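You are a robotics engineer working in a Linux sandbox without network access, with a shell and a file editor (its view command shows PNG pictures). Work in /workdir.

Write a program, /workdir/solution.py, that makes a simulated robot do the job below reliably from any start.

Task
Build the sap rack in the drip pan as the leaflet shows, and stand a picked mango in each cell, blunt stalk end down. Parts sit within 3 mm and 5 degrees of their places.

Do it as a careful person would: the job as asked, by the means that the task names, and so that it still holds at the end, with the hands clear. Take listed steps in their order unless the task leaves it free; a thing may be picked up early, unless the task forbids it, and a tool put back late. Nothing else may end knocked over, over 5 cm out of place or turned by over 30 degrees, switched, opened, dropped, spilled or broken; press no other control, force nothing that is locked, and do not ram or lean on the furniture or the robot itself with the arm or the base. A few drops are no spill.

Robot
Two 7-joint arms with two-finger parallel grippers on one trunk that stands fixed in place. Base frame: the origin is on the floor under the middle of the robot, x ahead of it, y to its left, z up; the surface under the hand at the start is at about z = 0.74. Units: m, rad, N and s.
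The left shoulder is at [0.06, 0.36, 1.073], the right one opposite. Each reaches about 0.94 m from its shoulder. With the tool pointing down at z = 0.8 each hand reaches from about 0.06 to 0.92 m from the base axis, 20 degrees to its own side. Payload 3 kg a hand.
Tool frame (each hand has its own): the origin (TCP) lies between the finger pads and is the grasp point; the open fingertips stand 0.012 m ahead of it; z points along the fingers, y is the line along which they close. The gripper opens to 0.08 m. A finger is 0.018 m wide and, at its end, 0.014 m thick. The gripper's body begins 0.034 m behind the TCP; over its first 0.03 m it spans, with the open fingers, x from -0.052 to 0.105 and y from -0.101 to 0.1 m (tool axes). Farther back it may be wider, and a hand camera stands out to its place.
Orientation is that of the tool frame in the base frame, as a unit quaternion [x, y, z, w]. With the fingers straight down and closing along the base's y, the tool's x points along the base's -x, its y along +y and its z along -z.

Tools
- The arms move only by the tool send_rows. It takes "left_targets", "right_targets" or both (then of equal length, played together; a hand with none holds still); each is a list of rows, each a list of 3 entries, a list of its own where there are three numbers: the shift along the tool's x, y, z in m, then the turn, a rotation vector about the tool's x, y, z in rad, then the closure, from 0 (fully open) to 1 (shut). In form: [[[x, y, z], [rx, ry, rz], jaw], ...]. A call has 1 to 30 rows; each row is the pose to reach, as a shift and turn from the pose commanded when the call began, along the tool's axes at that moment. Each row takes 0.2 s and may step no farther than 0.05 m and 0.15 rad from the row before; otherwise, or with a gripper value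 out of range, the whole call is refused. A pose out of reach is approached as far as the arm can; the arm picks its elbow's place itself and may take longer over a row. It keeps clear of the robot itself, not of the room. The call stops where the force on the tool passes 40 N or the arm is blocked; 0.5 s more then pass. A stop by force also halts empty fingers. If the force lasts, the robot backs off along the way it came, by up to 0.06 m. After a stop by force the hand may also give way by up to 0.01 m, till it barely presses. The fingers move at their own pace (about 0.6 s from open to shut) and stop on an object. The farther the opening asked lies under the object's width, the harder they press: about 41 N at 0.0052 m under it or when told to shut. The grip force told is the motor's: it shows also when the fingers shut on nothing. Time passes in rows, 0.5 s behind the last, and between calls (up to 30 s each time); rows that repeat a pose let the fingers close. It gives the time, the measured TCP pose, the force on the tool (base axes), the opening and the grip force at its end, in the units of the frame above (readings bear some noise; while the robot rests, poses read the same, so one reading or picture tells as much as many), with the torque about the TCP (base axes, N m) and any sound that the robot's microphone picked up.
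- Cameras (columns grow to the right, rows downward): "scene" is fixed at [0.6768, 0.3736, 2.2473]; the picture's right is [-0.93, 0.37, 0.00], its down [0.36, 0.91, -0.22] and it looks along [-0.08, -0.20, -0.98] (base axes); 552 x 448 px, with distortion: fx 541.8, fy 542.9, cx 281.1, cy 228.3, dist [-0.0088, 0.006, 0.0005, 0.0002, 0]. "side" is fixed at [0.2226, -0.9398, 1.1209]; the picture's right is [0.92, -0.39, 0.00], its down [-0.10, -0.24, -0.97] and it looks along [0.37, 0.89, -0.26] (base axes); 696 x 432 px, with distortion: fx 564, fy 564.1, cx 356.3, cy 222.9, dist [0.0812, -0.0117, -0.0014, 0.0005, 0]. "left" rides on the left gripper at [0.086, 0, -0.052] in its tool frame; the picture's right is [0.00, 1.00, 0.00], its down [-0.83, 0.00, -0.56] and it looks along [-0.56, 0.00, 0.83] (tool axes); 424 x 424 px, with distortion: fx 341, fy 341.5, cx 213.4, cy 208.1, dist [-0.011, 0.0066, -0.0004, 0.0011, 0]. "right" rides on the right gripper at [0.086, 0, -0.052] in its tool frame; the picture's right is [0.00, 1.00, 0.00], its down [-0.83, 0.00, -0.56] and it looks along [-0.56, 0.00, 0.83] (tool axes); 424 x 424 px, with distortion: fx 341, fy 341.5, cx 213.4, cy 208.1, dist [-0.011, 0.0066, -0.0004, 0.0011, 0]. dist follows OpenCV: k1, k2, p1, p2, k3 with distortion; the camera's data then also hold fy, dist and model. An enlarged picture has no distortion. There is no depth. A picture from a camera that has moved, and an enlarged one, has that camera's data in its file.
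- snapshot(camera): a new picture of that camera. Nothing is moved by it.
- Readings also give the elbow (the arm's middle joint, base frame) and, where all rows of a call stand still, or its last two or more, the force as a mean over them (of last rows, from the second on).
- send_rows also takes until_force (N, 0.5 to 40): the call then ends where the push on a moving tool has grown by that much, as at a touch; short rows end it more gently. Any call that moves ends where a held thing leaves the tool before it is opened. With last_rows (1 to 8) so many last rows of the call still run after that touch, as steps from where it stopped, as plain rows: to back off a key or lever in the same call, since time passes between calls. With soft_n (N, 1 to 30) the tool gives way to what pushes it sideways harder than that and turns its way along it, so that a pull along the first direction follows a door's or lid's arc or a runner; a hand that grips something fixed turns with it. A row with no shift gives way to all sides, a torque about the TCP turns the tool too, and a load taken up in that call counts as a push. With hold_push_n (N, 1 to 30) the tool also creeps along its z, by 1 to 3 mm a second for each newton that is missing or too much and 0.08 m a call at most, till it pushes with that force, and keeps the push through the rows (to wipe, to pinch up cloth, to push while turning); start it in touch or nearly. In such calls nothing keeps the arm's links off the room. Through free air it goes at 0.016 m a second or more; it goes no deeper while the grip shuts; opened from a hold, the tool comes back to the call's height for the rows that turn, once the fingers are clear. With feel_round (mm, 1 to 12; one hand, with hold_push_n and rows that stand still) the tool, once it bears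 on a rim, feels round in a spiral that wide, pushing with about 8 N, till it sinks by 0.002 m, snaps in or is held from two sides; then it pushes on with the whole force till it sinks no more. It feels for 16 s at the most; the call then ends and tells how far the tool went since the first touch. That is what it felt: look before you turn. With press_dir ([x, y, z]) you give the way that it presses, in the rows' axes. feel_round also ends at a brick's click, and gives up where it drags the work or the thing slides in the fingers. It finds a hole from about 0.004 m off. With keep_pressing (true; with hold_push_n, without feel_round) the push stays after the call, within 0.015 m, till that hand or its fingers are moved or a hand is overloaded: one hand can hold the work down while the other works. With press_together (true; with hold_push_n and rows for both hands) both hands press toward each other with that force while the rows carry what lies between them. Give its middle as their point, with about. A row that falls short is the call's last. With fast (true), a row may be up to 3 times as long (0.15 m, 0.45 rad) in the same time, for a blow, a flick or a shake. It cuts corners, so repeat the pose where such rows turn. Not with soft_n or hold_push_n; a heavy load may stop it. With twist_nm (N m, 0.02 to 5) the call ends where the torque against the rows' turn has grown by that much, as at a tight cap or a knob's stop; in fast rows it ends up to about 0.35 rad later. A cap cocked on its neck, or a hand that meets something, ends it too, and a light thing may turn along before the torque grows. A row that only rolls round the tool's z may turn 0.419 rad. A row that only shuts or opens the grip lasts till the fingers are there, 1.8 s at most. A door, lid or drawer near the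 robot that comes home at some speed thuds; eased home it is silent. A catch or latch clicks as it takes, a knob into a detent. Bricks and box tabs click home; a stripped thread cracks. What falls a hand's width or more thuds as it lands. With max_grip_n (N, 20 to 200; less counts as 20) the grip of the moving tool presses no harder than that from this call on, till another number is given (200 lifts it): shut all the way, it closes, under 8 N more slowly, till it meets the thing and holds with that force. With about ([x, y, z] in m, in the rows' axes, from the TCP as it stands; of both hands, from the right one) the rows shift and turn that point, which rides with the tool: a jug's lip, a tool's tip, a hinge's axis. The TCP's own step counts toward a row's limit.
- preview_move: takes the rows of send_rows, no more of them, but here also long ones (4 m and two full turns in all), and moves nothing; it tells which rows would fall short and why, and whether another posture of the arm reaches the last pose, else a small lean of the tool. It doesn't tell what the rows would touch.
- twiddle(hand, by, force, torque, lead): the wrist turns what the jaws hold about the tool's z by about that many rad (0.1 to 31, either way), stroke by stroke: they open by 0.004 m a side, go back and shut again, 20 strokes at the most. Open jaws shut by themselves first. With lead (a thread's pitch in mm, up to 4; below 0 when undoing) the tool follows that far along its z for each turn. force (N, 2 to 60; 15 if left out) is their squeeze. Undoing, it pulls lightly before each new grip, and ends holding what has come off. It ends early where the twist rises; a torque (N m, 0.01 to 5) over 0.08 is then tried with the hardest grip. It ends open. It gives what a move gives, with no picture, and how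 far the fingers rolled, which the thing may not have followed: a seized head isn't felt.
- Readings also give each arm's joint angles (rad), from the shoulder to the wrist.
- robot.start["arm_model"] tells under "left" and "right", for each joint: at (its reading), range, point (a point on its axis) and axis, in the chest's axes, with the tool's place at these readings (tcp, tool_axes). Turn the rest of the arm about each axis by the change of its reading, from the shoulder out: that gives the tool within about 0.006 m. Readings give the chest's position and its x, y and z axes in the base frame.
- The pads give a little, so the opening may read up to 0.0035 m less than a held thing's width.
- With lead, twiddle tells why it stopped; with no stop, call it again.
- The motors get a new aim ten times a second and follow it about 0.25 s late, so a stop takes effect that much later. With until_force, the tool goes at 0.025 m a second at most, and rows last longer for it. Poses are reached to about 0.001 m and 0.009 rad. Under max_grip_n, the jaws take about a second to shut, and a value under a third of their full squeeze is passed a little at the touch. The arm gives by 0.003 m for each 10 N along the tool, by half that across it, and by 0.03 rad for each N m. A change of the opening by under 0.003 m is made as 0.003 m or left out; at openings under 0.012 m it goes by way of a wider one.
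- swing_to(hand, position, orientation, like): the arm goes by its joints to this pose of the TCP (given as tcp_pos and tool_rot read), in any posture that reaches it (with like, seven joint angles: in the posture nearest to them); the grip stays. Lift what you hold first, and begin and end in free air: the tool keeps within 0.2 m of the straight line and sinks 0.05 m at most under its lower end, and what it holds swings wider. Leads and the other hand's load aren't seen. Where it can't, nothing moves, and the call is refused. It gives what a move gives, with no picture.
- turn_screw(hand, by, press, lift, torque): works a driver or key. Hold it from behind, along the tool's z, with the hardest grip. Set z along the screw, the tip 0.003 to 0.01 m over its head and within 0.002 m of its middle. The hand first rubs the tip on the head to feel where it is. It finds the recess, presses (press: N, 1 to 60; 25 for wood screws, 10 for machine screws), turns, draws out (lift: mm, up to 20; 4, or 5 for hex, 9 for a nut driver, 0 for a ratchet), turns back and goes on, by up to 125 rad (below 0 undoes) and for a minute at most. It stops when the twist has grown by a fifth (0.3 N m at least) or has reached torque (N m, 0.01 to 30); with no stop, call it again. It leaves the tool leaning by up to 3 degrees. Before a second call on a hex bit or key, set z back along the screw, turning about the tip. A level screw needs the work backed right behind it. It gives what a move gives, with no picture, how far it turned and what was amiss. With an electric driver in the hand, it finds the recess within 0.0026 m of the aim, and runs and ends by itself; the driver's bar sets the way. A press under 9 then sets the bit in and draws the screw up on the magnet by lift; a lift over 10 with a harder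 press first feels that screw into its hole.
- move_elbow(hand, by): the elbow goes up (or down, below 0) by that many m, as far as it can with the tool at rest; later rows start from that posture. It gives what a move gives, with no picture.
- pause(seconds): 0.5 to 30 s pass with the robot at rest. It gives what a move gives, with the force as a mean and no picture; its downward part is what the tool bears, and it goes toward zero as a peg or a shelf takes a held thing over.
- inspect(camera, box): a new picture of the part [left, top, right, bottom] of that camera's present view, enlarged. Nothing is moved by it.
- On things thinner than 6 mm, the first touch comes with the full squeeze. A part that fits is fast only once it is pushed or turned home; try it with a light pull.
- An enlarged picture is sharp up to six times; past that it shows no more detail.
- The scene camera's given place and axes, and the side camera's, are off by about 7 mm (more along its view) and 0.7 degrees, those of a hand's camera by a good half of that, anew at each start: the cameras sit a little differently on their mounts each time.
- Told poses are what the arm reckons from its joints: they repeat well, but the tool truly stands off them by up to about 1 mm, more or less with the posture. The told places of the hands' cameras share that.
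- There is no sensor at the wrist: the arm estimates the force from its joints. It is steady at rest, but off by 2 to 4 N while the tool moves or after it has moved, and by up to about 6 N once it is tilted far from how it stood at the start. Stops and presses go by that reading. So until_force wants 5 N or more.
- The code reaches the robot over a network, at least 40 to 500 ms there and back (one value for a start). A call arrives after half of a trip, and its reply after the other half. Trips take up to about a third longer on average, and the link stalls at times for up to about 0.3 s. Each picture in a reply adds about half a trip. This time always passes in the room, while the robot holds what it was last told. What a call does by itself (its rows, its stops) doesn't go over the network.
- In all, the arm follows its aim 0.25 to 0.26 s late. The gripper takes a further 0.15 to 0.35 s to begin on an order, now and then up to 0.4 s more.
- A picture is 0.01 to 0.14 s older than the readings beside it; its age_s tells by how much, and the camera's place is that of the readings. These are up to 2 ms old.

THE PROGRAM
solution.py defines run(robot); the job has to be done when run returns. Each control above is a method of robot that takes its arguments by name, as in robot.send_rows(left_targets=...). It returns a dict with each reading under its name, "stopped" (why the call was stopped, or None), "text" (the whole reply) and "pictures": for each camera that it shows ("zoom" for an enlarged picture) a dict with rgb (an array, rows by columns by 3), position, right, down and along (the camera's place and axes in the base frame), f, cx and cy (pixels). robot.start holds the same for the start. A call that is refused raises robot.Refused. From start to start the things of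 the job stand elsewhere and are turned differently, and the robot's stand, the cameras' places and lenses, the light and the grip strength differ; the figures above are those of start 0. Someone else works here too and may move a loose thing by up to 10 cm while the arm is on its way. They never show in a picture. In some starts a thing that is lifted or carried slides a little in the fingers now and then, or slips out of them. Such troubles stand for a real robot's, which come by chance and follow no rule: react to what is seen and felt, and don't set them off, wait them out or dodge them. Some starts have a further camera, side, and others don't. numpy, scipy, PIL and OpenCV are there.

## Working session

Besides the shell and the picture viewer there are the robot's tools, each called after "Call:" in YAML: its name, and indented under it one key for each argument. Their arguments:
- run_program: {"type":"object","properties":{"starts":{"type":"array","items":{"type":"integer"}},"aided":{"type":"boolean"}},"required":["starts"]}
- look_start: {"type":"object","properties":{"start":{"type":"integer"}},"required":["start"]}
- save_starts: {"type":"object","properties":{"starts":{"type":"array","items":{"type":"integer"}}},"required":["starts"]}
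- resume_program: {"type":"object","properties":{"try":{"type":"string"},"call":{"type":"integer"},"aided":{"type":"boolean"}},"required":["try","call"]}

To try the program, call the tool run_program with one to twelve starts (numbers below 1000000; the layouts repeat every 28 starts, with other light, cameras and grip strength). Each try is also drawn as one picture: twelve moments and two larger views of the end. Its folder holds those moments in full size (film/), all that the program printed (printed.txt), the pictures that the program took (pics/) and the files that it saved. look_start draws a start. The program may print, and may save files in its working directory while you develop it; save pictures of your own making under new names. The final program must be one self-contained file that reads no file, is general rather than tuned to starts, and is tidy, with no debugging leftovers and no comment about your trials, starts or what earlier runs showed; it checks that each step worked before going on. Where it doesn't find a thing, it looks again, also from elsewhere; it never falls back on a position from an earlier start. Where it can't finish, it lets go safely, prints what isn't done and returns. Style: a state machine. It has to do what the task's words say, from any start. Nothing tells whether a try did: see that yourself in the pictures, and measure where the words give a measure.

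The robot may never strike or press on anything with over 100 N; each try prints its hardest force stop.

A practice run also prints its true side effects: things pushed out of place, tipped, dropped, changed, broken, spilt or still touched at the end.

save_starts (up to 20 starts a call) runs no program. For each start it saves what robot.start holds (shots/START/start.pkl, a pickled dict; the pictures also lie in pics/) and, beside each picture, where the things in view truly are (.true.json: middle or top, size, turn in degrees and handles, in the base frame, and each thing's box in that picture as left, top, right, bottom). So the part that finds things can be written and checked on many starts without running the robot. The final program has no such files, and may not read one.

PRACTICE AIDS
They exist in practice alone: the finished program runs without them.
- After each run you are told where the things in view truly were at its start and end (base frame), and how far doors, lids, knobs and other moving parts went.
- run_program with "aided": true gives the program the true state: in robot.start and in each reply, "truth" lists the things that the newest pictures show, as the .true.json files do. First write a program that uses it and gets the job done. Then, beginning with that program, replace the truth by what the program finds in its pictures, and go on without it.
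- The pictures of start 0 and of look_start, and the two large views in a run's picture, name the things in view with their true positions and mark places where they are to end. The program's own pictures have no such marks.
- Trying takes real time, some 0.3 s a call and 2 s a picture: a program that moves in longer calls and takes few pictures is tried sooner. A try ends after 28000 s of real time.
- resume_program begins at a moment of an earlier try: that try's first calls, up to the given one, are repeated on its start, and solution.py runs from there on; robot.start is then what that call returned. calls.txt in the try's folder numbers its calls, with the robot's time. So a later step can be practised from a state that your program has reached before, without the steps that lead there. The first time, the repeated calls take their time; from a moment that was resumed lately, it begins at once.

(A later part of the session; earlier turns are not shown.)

View /workdir/pics/end082.png

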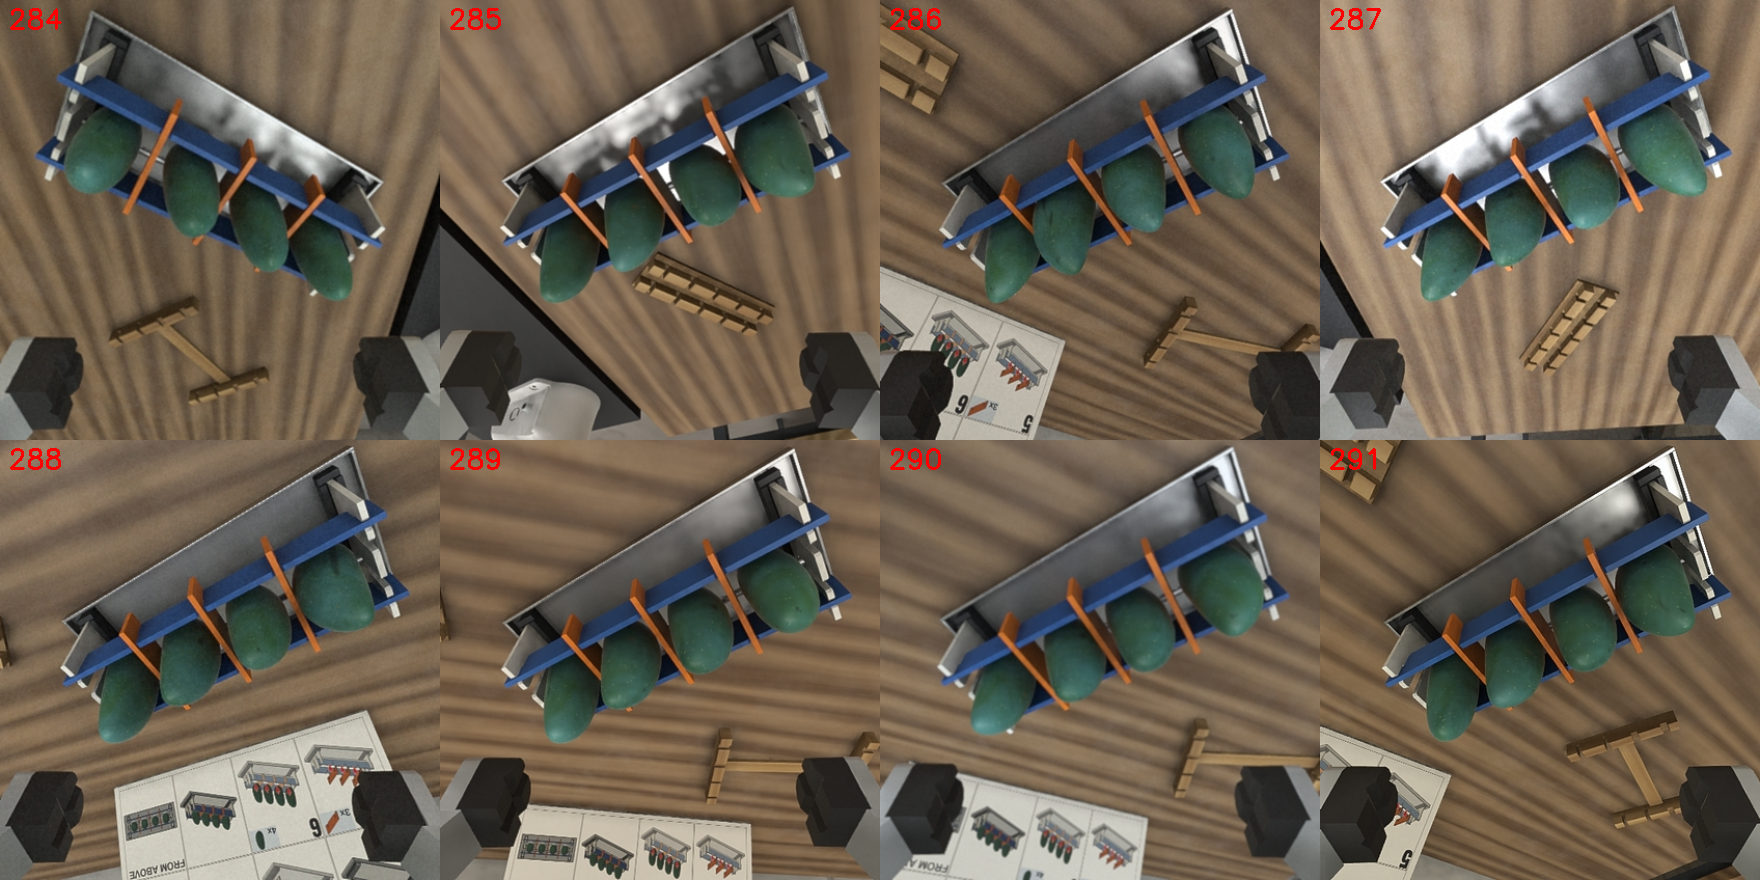

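```bash
cd /workdir && ls runs/082_start285 && ls shots | head -3 && f=$(ls shots/*/pics/*scene*.true.json | head -1) && head -c 900 $f && echo && tail -4 runs/082_start285/calls.txt | cut -c1-200 && ls dev src && cat build.sh
```

```text
calls.txt
film
film.png
pics
printed.txt
solution.py
0
1
10
{"time_s": 0.0, "things": [{"name": "drip pan", "centre": [0.527, 0.002, 0.753], "size": [0.33, 0.132, 0.026], "yaw": 78.0, "tilt": 0, "foot_top_z": [0.74, 0.766], "box": [243, 153, 306, 271]}, {"name": "end plate", "centre": [0.5, -0.352, 0.795], "size": [0.104, 0.005, 0.095], "yaw": 35.0, "tilt": 0, "foot_top_z": [0.748, 0.843], "box": [226, 78, 250, 115]}, {"name": "end plate", "centre": [0.524, -0.387, 0.795], "size": [0.104, 0.005, 0.095], "yaw": 35.0, "tilt": 0, "foot_top_z": [0.748, 0.843], "box": [214, 85, 233, 108]}, {"name": "cell divider", "centre": [0.428, -0.249, 0.766], "size": [0.104, 0.005, 0.036], "yaw": 35.0, "tilt": 0, "foot_top_z": [0.748, 0.784], "box": [265, 104, 285, 136]}, {"name": "cell divider", "centre": [0.452, -0.283, 0.766], "size": [0.104, 0.005, 0.036], "yaw": 35.0, "tilt": 0, "foot_top_z": [0.748, 0.784], "box": [252, 96, 273, 129]}, {"name": "cell divide
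600 947.0 s swing_to
601 949.1 s swing_to
602 949.3 s inspect
603 964.2 s swing_to
dev:
b1.py
b2.py
b3.py
b4.py
b5.py
bundle_cam.pkl
bundle_tcp.pkl
chk.py
core0.py
data.py
debug.py
ed.py
feas.py
fing0.pkl
fing1.pkl
geo0.py
gs.py
h1.py
h2.py
h3.py
h4.py
hc.py
kin0.py
lay.py
lean.py
lib.py
libd.py
m.png
m1.py
m10.py
m11.py
m12.py
m13.py
m14.py
m15.py
m16.py
m17.py
m18.py
m19.py
m2.png
m2.py
m20.py
m21.py
m3.py
m4.py
m5.py
m6.py
m7.py
m8.py
m9.py
m_cam.png
m_tcp.png
mango.pkl
mg.py
mont.py
mounts.pkl
mov.py
o1.py
o1.txt
o2.py
o2.txt
o3.py
o4.py
p1.py
p2.py
p3.py
rep.py
res.py
rp.py
s1.py
s2.py
s3.py
s4.py
s5.py
s6.py
s7.py
sab.py
sab2.py
sab3.py
sab4.py
st225.pkl
st264.pkl
stA.py
stB.py
stC.py
t1.py
t10.py
t11.py
t12.py
t13.py
t14.py
t15.py
t16.py
t2.py
t3.py
t4.py
t5.py
t6.py
t7.py
t8.py
t9.py
u1.py
u2.py
u3.py
u4.py
u5.py
vis0.py
w1.py
w2.py
x0.py
x1.py
x2.py
x3.py
x4.py
x9.py
xh.py

src:
a_head.py
b_shapes.py
c_vision.py
d_arm.py
e_room.py
f_job.py
#!/bin/bash
# ./build.sh [debug]
cd /workdir
cat src/[a-z]_*.py > dev/lib.py
if [ "$1" = debug ]; then cat src/[a-z]_*.py dev/debug.py > solution.py; else cat src/[a-z]_*.py > solution.py; fi
cat src/[a-z]_*.py dev/debug.py > dev/libd.py
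python3 -c "import ast;ast.parse(open('solution.py').read())"
```

```bash
cd /workdir && sed -n 1,330p solution.py
```

```text
"""Build the sap rack in the drip pan and stand a mango in each cell, stalk end down.

The hand cameras measure everything by fitting edge models of the parts to their
pictures. A state machine (Job) takes the parts in the leaflet's order: end plates,
bearer rods, side rails, dividers, mangoes.

Lengths are in metres, except in the drawings of the parts, which are in millimetres.
A pose is a 4 x 4 matrix.
"""
from contextlib import suppress
from copy import copy
from dataclasses import dataclass, replace
from enum import Enum, auto
from functools import cache
from itertools import product

import cv2
import numpy as np
from scipy.interpolate import CubicSpline
from scipy.optimize import linear_sum_assignment
from scipy.spatial.transform import Rotation

MM = 1e-3
DEG = np.pi / 180
TABLE = 0.74
UP = np.array([0.0, 0.0, 1.0])


# ---------------------------------------------------------------- poses

def pose(rotation=np.eye(3), position=(0, 0, 0)):
    result = np.eye(4)
    result[:3, :3], result[:3, 3] = rotation, position
    return result


def shift(x=0.0, y=0.0, z=0.0):
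    return pose(position=(x, y, z))


def turn(x=0.0, y=0.0, z=0.0):
    return pose(Rotation.from_rotvec([x, y, z]).as_matrix())


def level(x, y, z, yaw):
    return shift(x, y, z) @ turn(z=yaw)


def spun(frame, angle):
    """The pose turned about the vertical through its origin."""
    return pose((turn(z=angle) @ frame)[:3, :3], frame[:3, 3])


def inverse(frame):
    return pose(frame[:3, :3].T, -frame[:3, :3].T @ frame[:3, 3])


def from_vector(vector):
    """The pose of a shift and a rotation vector."""
    return shift(*vector[:3]) @ turn(*vector[3:])


def to_vector(frame):
    return np.r_[frame[:3, 3], Rotation.from_matrix(frame[:3, :3]).as_rotvec()]


def gap(first, second):
    """Distance and angle between two poses."""
    vector = to_vector(inverse(first) @ second)
    return np.linalg.norm(vector[:3]), np.linalg.norm(vector[3:])


def apply(frame, points):
    return np.asarray(points) @ frame[:3, :3].T + frame[:3, 3]


def heading(frame):
    return np.arctan2(frame[1, 0], frame[0, 0])


def unit(vectors):
    return vectors / np.maximum(np.linalg.norm(vectors, axis=-1, keepdims=True), 1e-12)


def ramp(values, zero, one):
    return np.clip((values - zero) / (one - zero), 0, 1)


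def grid(*axes):
    return np.array(list(product(*axes)), float)


def span(half, step):
    return np.arange(-round(half / step), round(half / step) + 1) * step


POINT_DOWN = turn(y=np.pi)


# ---------------------------------------------------------------- drawings of the parts

class Shape:
    """Points on the edges of a one-coloured thing, and the blocks that hide what is behind it.

    A sample is a point, the edge's direction and the normals on both its sides. One
    without a direction lies on a smooth surface and shows only on the outline. The `inner`
    samples have the thing's own colour on both sides, however it is seen.
    """

    def __init__(self, colour, samples, blocks=(), inner=()):
        self.outer = np.arange(len(samples) + len(inner)) < len(samples)
        samples = np.array([*samples, *inner], float).reshape(-1, 4, 3)
        self.colour = colour
        self.points, self.along = samples[:, 0] * MM, samples[:, 1]
        self.normals = samples[:, 2:]
        self.smooth = ~self.along.any(axis=1)
        self.blocks = np.array(blocks, float).reshape(-1, 3, 2) * MM

    def facing(self, eye):
        """Points, directions, outward normals and outline flags of the edges turned to the eye."""
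        sight = unit(eye - self.points)
        front = np.einsum("nkj,nj->nk", self.normals, sight) > 0
        outline = front[:, 0] != front[:, 1]
        keep = outline | (front[:, 0] & ~self.smooth)
        outward = self.normals[keep].sum(axis=1)
        along = np.where(self.smooth[keep, None], unit(np.cross(outward, sight[keep])),
                         self.along[keep])
        return self.points[keep], along, outward, (outline & self.outer)[keep]


def edge(start, end, first, second):
    start, end = np.array(start, float), np.array(end, float)
    count = int(np.clip(round(np.linalg.norm(end - start) / 2.5), 1, 50))
    return [(start + (end - start) * (i + 0.5) / count, unit(end - start), first, second)
            for i in range(count)]


def prism(profile, near, far):
    """Edge samples of an anticlockwise x-z profile drawn out along y."""
    corners = np.array(profile, float)
    sides = unit(np.roll(corners, -1, axis=0) - corners)
    normals = [(dz, 0, -dx) for dx, dz in sides]
    samples = []
    for i, ((x, z), (x2, z2)) in enumerate(zip(corners, np.roll(corners, -1, axis=0))):
        samples += edge((x, near, z), (x2, near, z2), normals[i], (0, -1, 0))
        samples += edge((x, far, z), (x2, far, z2), normals[i], (0, 1, 0))
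        if sides[i - 1, 0] * sides[i, 1] > sides[i - 1, 1] * sides[i, 0]:
            samples += edge((x, near, z), (x, far, z), normals[i], normals[i - 1])
    return samples


def block_edges(x0, x1, y0, y1, z0, z1):
    return prism([(x0, z0), (x1, z0), (x1, z1), (x0, z1)], y0, y1)


def lathe(stations, radii, centres=0.0, flatness=1.0, around=32):
    """Smooth samples of a body of elliptic sections along x."""
    angle = np.linspace(0, 2 * np.pi, around, endpoint=False)
    stations, radii, centres = (np.broadcast_to(v, np.shape(stations))[:, None]
                                for v in (stations, radii, centres))
    skin = np.stack([stations + 0 * angle, centres + radii * np.cos(angle),
                     flatness * radii * np.sin(angle)], axis=-1)
    normal = unit(np.cross(np.roll(skin, -1, 1) - np.roll(skin, 1, 1), np.gradient(skin, axis=0)))
    pairs = [(skin, np.roll(skin, 1, 1), normal, np.roll(normal, 1, 1)),
             (skin[1:], skin[:-1], normal[1:], normal[:-1])]
    return [sample for a, b, first, second in pairs
            for sample in np.stack([(a + b) / 2, 0 * a, first, second], axis=2).reshape(-1, 4, 3)]


def slotted(colour, half, height, top=(), bottom=()):
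    """A 5 mm plate with chamfered slots (place, width, depth); the origin is under its middle."""
    profile, cuts = [(-half, 0)], []
    for x, width, depth in sorted(bottom):
        a, b = x - width / 2, x + width / 2
        profile += [(a - 2, 0), (a, 2), (a, depth), (b, depth), (b, 2), (b + 2, 0)]
        cuts.append((a, b, depth, height))
    profile += [(half, 0), (half, height)]
    for x, width, depth in sorted(top, reverse=True):
        a, b, foot = x - width / 2, x + width / 2, height - depth
        profile += [(b + 2, height), (b, height - 2), (b, foot),
                    (a, foot), (a, height - 2), (a - 2, height)]
        cuts.append((a, b, 0, foot))
    profile.append((-half, height))
    blocks, x = [], -half
    for a, b, z0, z1 in sorted(cuts):
        blocks += [(x, a, -2.5, 2.5, 0, height), (a, b, -2.5, 2.5, z0, z1)]
        x = b
    blocks.append((x, half, -2.5, 2.5, 0, height))
    return Shape(colour, prism(profile, -2.5, 2.5), blocks)


def rod_shape():
    """A rod along x, with a collar at each end."""
    samples = lathe(np.linspace(-140, 140, 57), 3.85, around=24)
    for side in (-1, 1):
        samples += lathe(np.array([143.5, 145.5])[::side] * side, 7, around=24)
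        for x, face in ((142.5, -1), (146.5, 1)):
            for angle in np.linspace(0, 2 * np.pi, 36, endpoint=False):
                c, s = np.cos(angle), np.sin(angle)
                samples.append(((side * x, 7 * c, 7 * s), (0, -s, c), (0, c, s), (side * face, 0, 0)))
    return Shape("steel", samples, [(-146, 146, -2.9, 2.9, -2.9, 2.9),
                                   (-146.5, -142.5, -5, 5, -5, 5), (142.5, 146.5, -5, 5, -5, 5)])


def mango_shape(squash=1.0):
    """A mango; its x points to the stalk, and a grip squashes it along y."""
    widths = [0, 6.1, 12.1, 17.6, 22.1, 25.4, 27.3, 28.1, 27.3, 24.0, 17.8, 9.5, 0]
    angle = np.linspace(0.04, np.pi - 0.04, 48)
    stations = -59.1 * np.cos(angle)
    radii = CubicSpline(np.linspace(0, np.pi, len(widths)), widths)(angle)
    centres = np.polyval([-1.62, 2.19, -6.03, 0, 1.5], stations / 55)
    return Shape("green", lathe(stations, squash * radii, squash * centres, 0.862 / squash, around=40),
                 [(-48, 52, -14, 6, -8, 8), (-28, 42, -17, 17, -13, 13), (-8, 28, -22, 24, -9, 9),
                  (-8, 28, -10, 12, -20, 20)])


def pan_shapes():
    """The pan's two dark sockets for the end plates, and its rim."""
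    samples, blocks = [], []
    for x in (-138, 138):
        samples += prism([(x + 2.9, 3), (x + 10, 3), (x + 10, 26), (x + 4.9, 26), (x + 2.9, 24)], -53, 53)
        samples += prism([(x - 10, 3), (x - 2.9, 3), (x - 2.9, 24), (x - 4.9, 26), (x - 10, 26)], -53, 53)
        stops = [(x - 10, x + 10, 53, 58.7, 3, 21.5), (x - 10, x + 10, -58.7, -53, 3, 21.5)]
        samples += [sample for stop in stops for sample in block_edges(*stop)]
        blocks += stops + [(x + 2.9, x + 10, -53, 53, 3, 26), (x - 10, x - 2.9, -53, 53, 3, 26)]
    tops = [sample for sample in samples if sample[0][2] > 8]
    outside = [abs(abs(x) - 138) > 9.9 or abs(y) > 58.6 for (x, y, _), *_ in tops]
    sockets = Shape("dark", [sample for sample, outer in zip(tops, outside) if outer], blocks,
                    [sample for sample, outer in zip(tops, outside) if not outer])
    rim, inner_rim, walls = [], [], []
    for side in (-1, 1):
        for out, along, far, half in (((side, 0, 0), (0, 1, 0), 164.7, 65.8), ((0, side, 0), (1, 0, 0), 65.8, 164.7)):
            out, along = np.array(out), np.array(along)
            ends = np.array([far * out + end * half * along + 16 * UP for end in (-1, 1)])
            rim += edge(*ends, 9 * UP, out - 9 * UP)
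            inner_rim += edge(*ends - 2.4 * out, UP, -out)
            walls.append(np.sort([ends[0], ends[1] - 2.4 * out - 16 * UP], axis=0).T)
    return [sockets, Shape("grey", rim, walls, inner_rim)]


def finger_shape(opening):
    """The black pads as the hand's camera sees them, in the tool frame."""
    to_camera = np.array([1, 0, -0.6])
    samples, blocks = [], []
    for side in (-1, 1):
        y = opening / MM / 2
        for start, end, outward in (((8.7, 8.5, 9.18), (8.55, 2.2, 9.16), (1, 0, 1)),
                                    ((-8, 6.6, -6.5), (-8, 1.2, -6.5), (-1, 0, -1)),
                                    ((8.7, 9.47, 7), (8.67, 9.38, -4), (0, 1, 0))):
            a, b = ((np.add(p, (0, y, 0))) * (1, side, 1) for p in (start, end))
            samples += [(a + (b - a) * f, unit(b - a), 9 * to_camera,
                         np.multiply(outward, (1, side, 1)) - 9 * to_camera)
                        for f in np.linspace(0, 1, 12)]
        blocks += [(-9.5, 9.5, *sorted((side * y, side * (y + 15.5))), -7.5, 11.5),
                   (-11, 11, *sorted((side * (y + 7), side * (y + 27))), -36, -7)]
    return Shape("dark", samples), Shape("dark", [], blocks)


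HAND_BLOCKS = np.array([(-21, 21, -102, 102, -107, -33), (-54, -19, -18, 18, -82, -43),
                        (19, 112, -18, 18, -97, -45), (-46, 46, -46, 46, -290, -105)]).reshape(-1, 3, 2) * MM


def slab(x0, x1, y0, y1, z0, z1, frame=np.eye(4), rounding=0.0):
    """An obstacle: the frame of its middle, its half sizes and a radius all round."""
    low, high = np.array([x0, y0, z0]) * MM, np.array([x1, y1, z1]) * MM
    return frame @ shift(*(low + high) / 2), (high - low) / 2, rounding * MM


def ball(x, y, z, radius):
    return slab(x, x, y, y, z, z, rounding=radius)


@dataclass(eq=False)
class Kind:
    """What is known of a sort of thing, in its own frame."""
    name: str
    pieces: list                # (shape, pose) for the cameras
    slabs: list                 # its bulk, for keeping clear of it
    seats: list = ()            # its places in the pan's frame
    entry: float = 0.0          # the height over its seat at which it first meets the rack
    way_in: list = ()           # the poses, from its seat, by which it gets there, if not straight down
    grip_height: float = 0.0    # where the fingers take it
    thickness: float = 5 * MM

    @property
    def corners(self):
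        return np.concatenate([apply(frame, grid(*[(-h - radius, h + radius) for h in half]))
                               for frame, half, radius in self.slabs])

    @property
    def balls(self):
        """Centres and radii of balls that fill it."""
        rows = []
        for frame, half, radius in self.slabs:
            steps = [np.linspace(-h, h, int(2 * h / 0.025) + 2) if h > 0.008 else [0] for h in half]
            rows += [(*p, radius + half.min()) for p in apply(frame, grid(*steps))]
        return np.array(rows)


def whole(*shapes):
    return [(shape, np.eye(4)) for shape in shapes]


def tipped(aside, height, angle):
    """An end plate on one corner. Its groove leaves it hardly any play, so that corner feels for the end first."""
    return shift((52 + aside) * MM, 0, height * MM) @ turn(y=angle * DEG) @ shift(-52 * MM)


FLOOR = 5 * MM
RACK_TOP = FLOOR + 95 * MM
CELL = 69 * MM
LEAFLET_LEAN = turn(x=-36 * DEG)

PLATE = Kind("end plate",
             whole(slotted("pale", 52, 95, top=[(-34.5, 6, 18), (-17, 9, 60), (17, 9, 60), (34.5, 6, 18)])),
             [slab(-52, 52, -2.5, 2.5, 0, 95)],
             [level(x * CELL, 0, FLOOR, 90 * DEG) for x in (-2, 2)],
             entry=23 * MM, grip_height=84 * MM,
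             way_in=[tipped(-2.5, 26, 4), tipped(-2.5, 12.5, 4), tipped(1.2, 12.5, 4), tipped(1.2, 12.5, 0)])
ROD = Kind("bearer rod", whole(rod_shape()), [slab(-142.5, 142.5, 0, 0, 0, 0, rounding=4)],
           [shift(0, y * MM, FLOOR + 39 * MM) for y in (-17, 17)],
           entry=62 * MM, grip_height=2.5 * MM, thickness=8 * MM)
RAIL = Kind("side rail",
            whole(slotted("blue", 152, 36, top=[(x, 6, 18) for x in (-69, 0, 69)],
                          bottom=[(-138, 6, 18), (138, 6, 18)])),
            [slab(-152, 152, -2.5, 2.5, 0, 36)],
            [shift(0, y * CELL, RACK_TOP - 36 * MM) for y in (-0.5, 0.5)],
            entry=36 * MM, grip_height=28 * MM)
DIVIDER = Kind("cell divider", whole(slotted("orange", 52, 36, bottom=[(-34.5, 6, 18), (34.5, 6, 18)])),
               [slab(-52, 52, -2.5, 2.5, 0, 36)],
```

View /workdir/runs/082_start284/film.png

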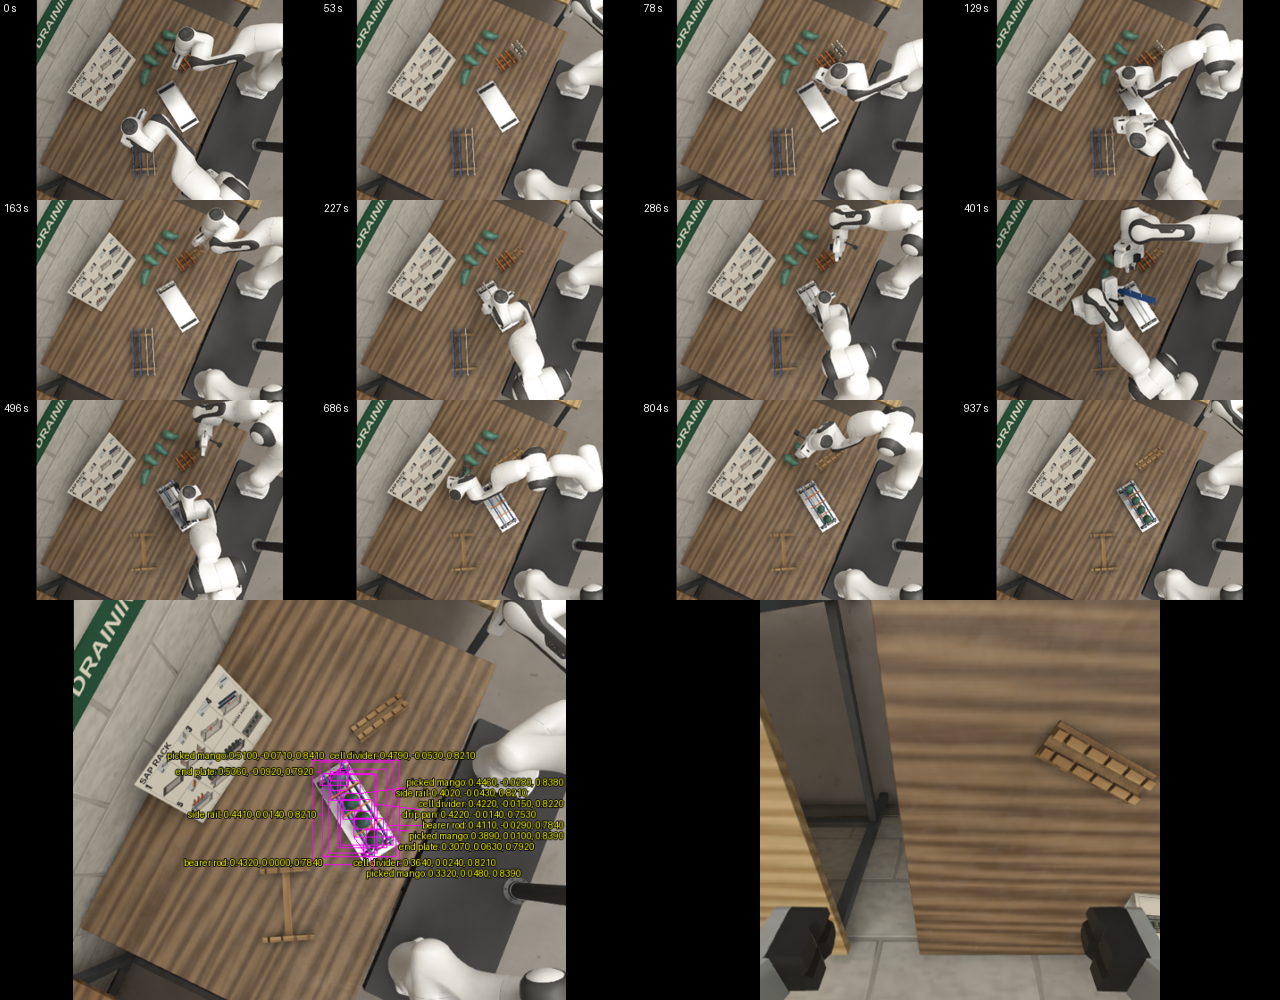

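```bash
cd /workdir && md5sum solution.py
```

```text
53ce63605ef28c2bcbff46392c04809f  solution.py
```

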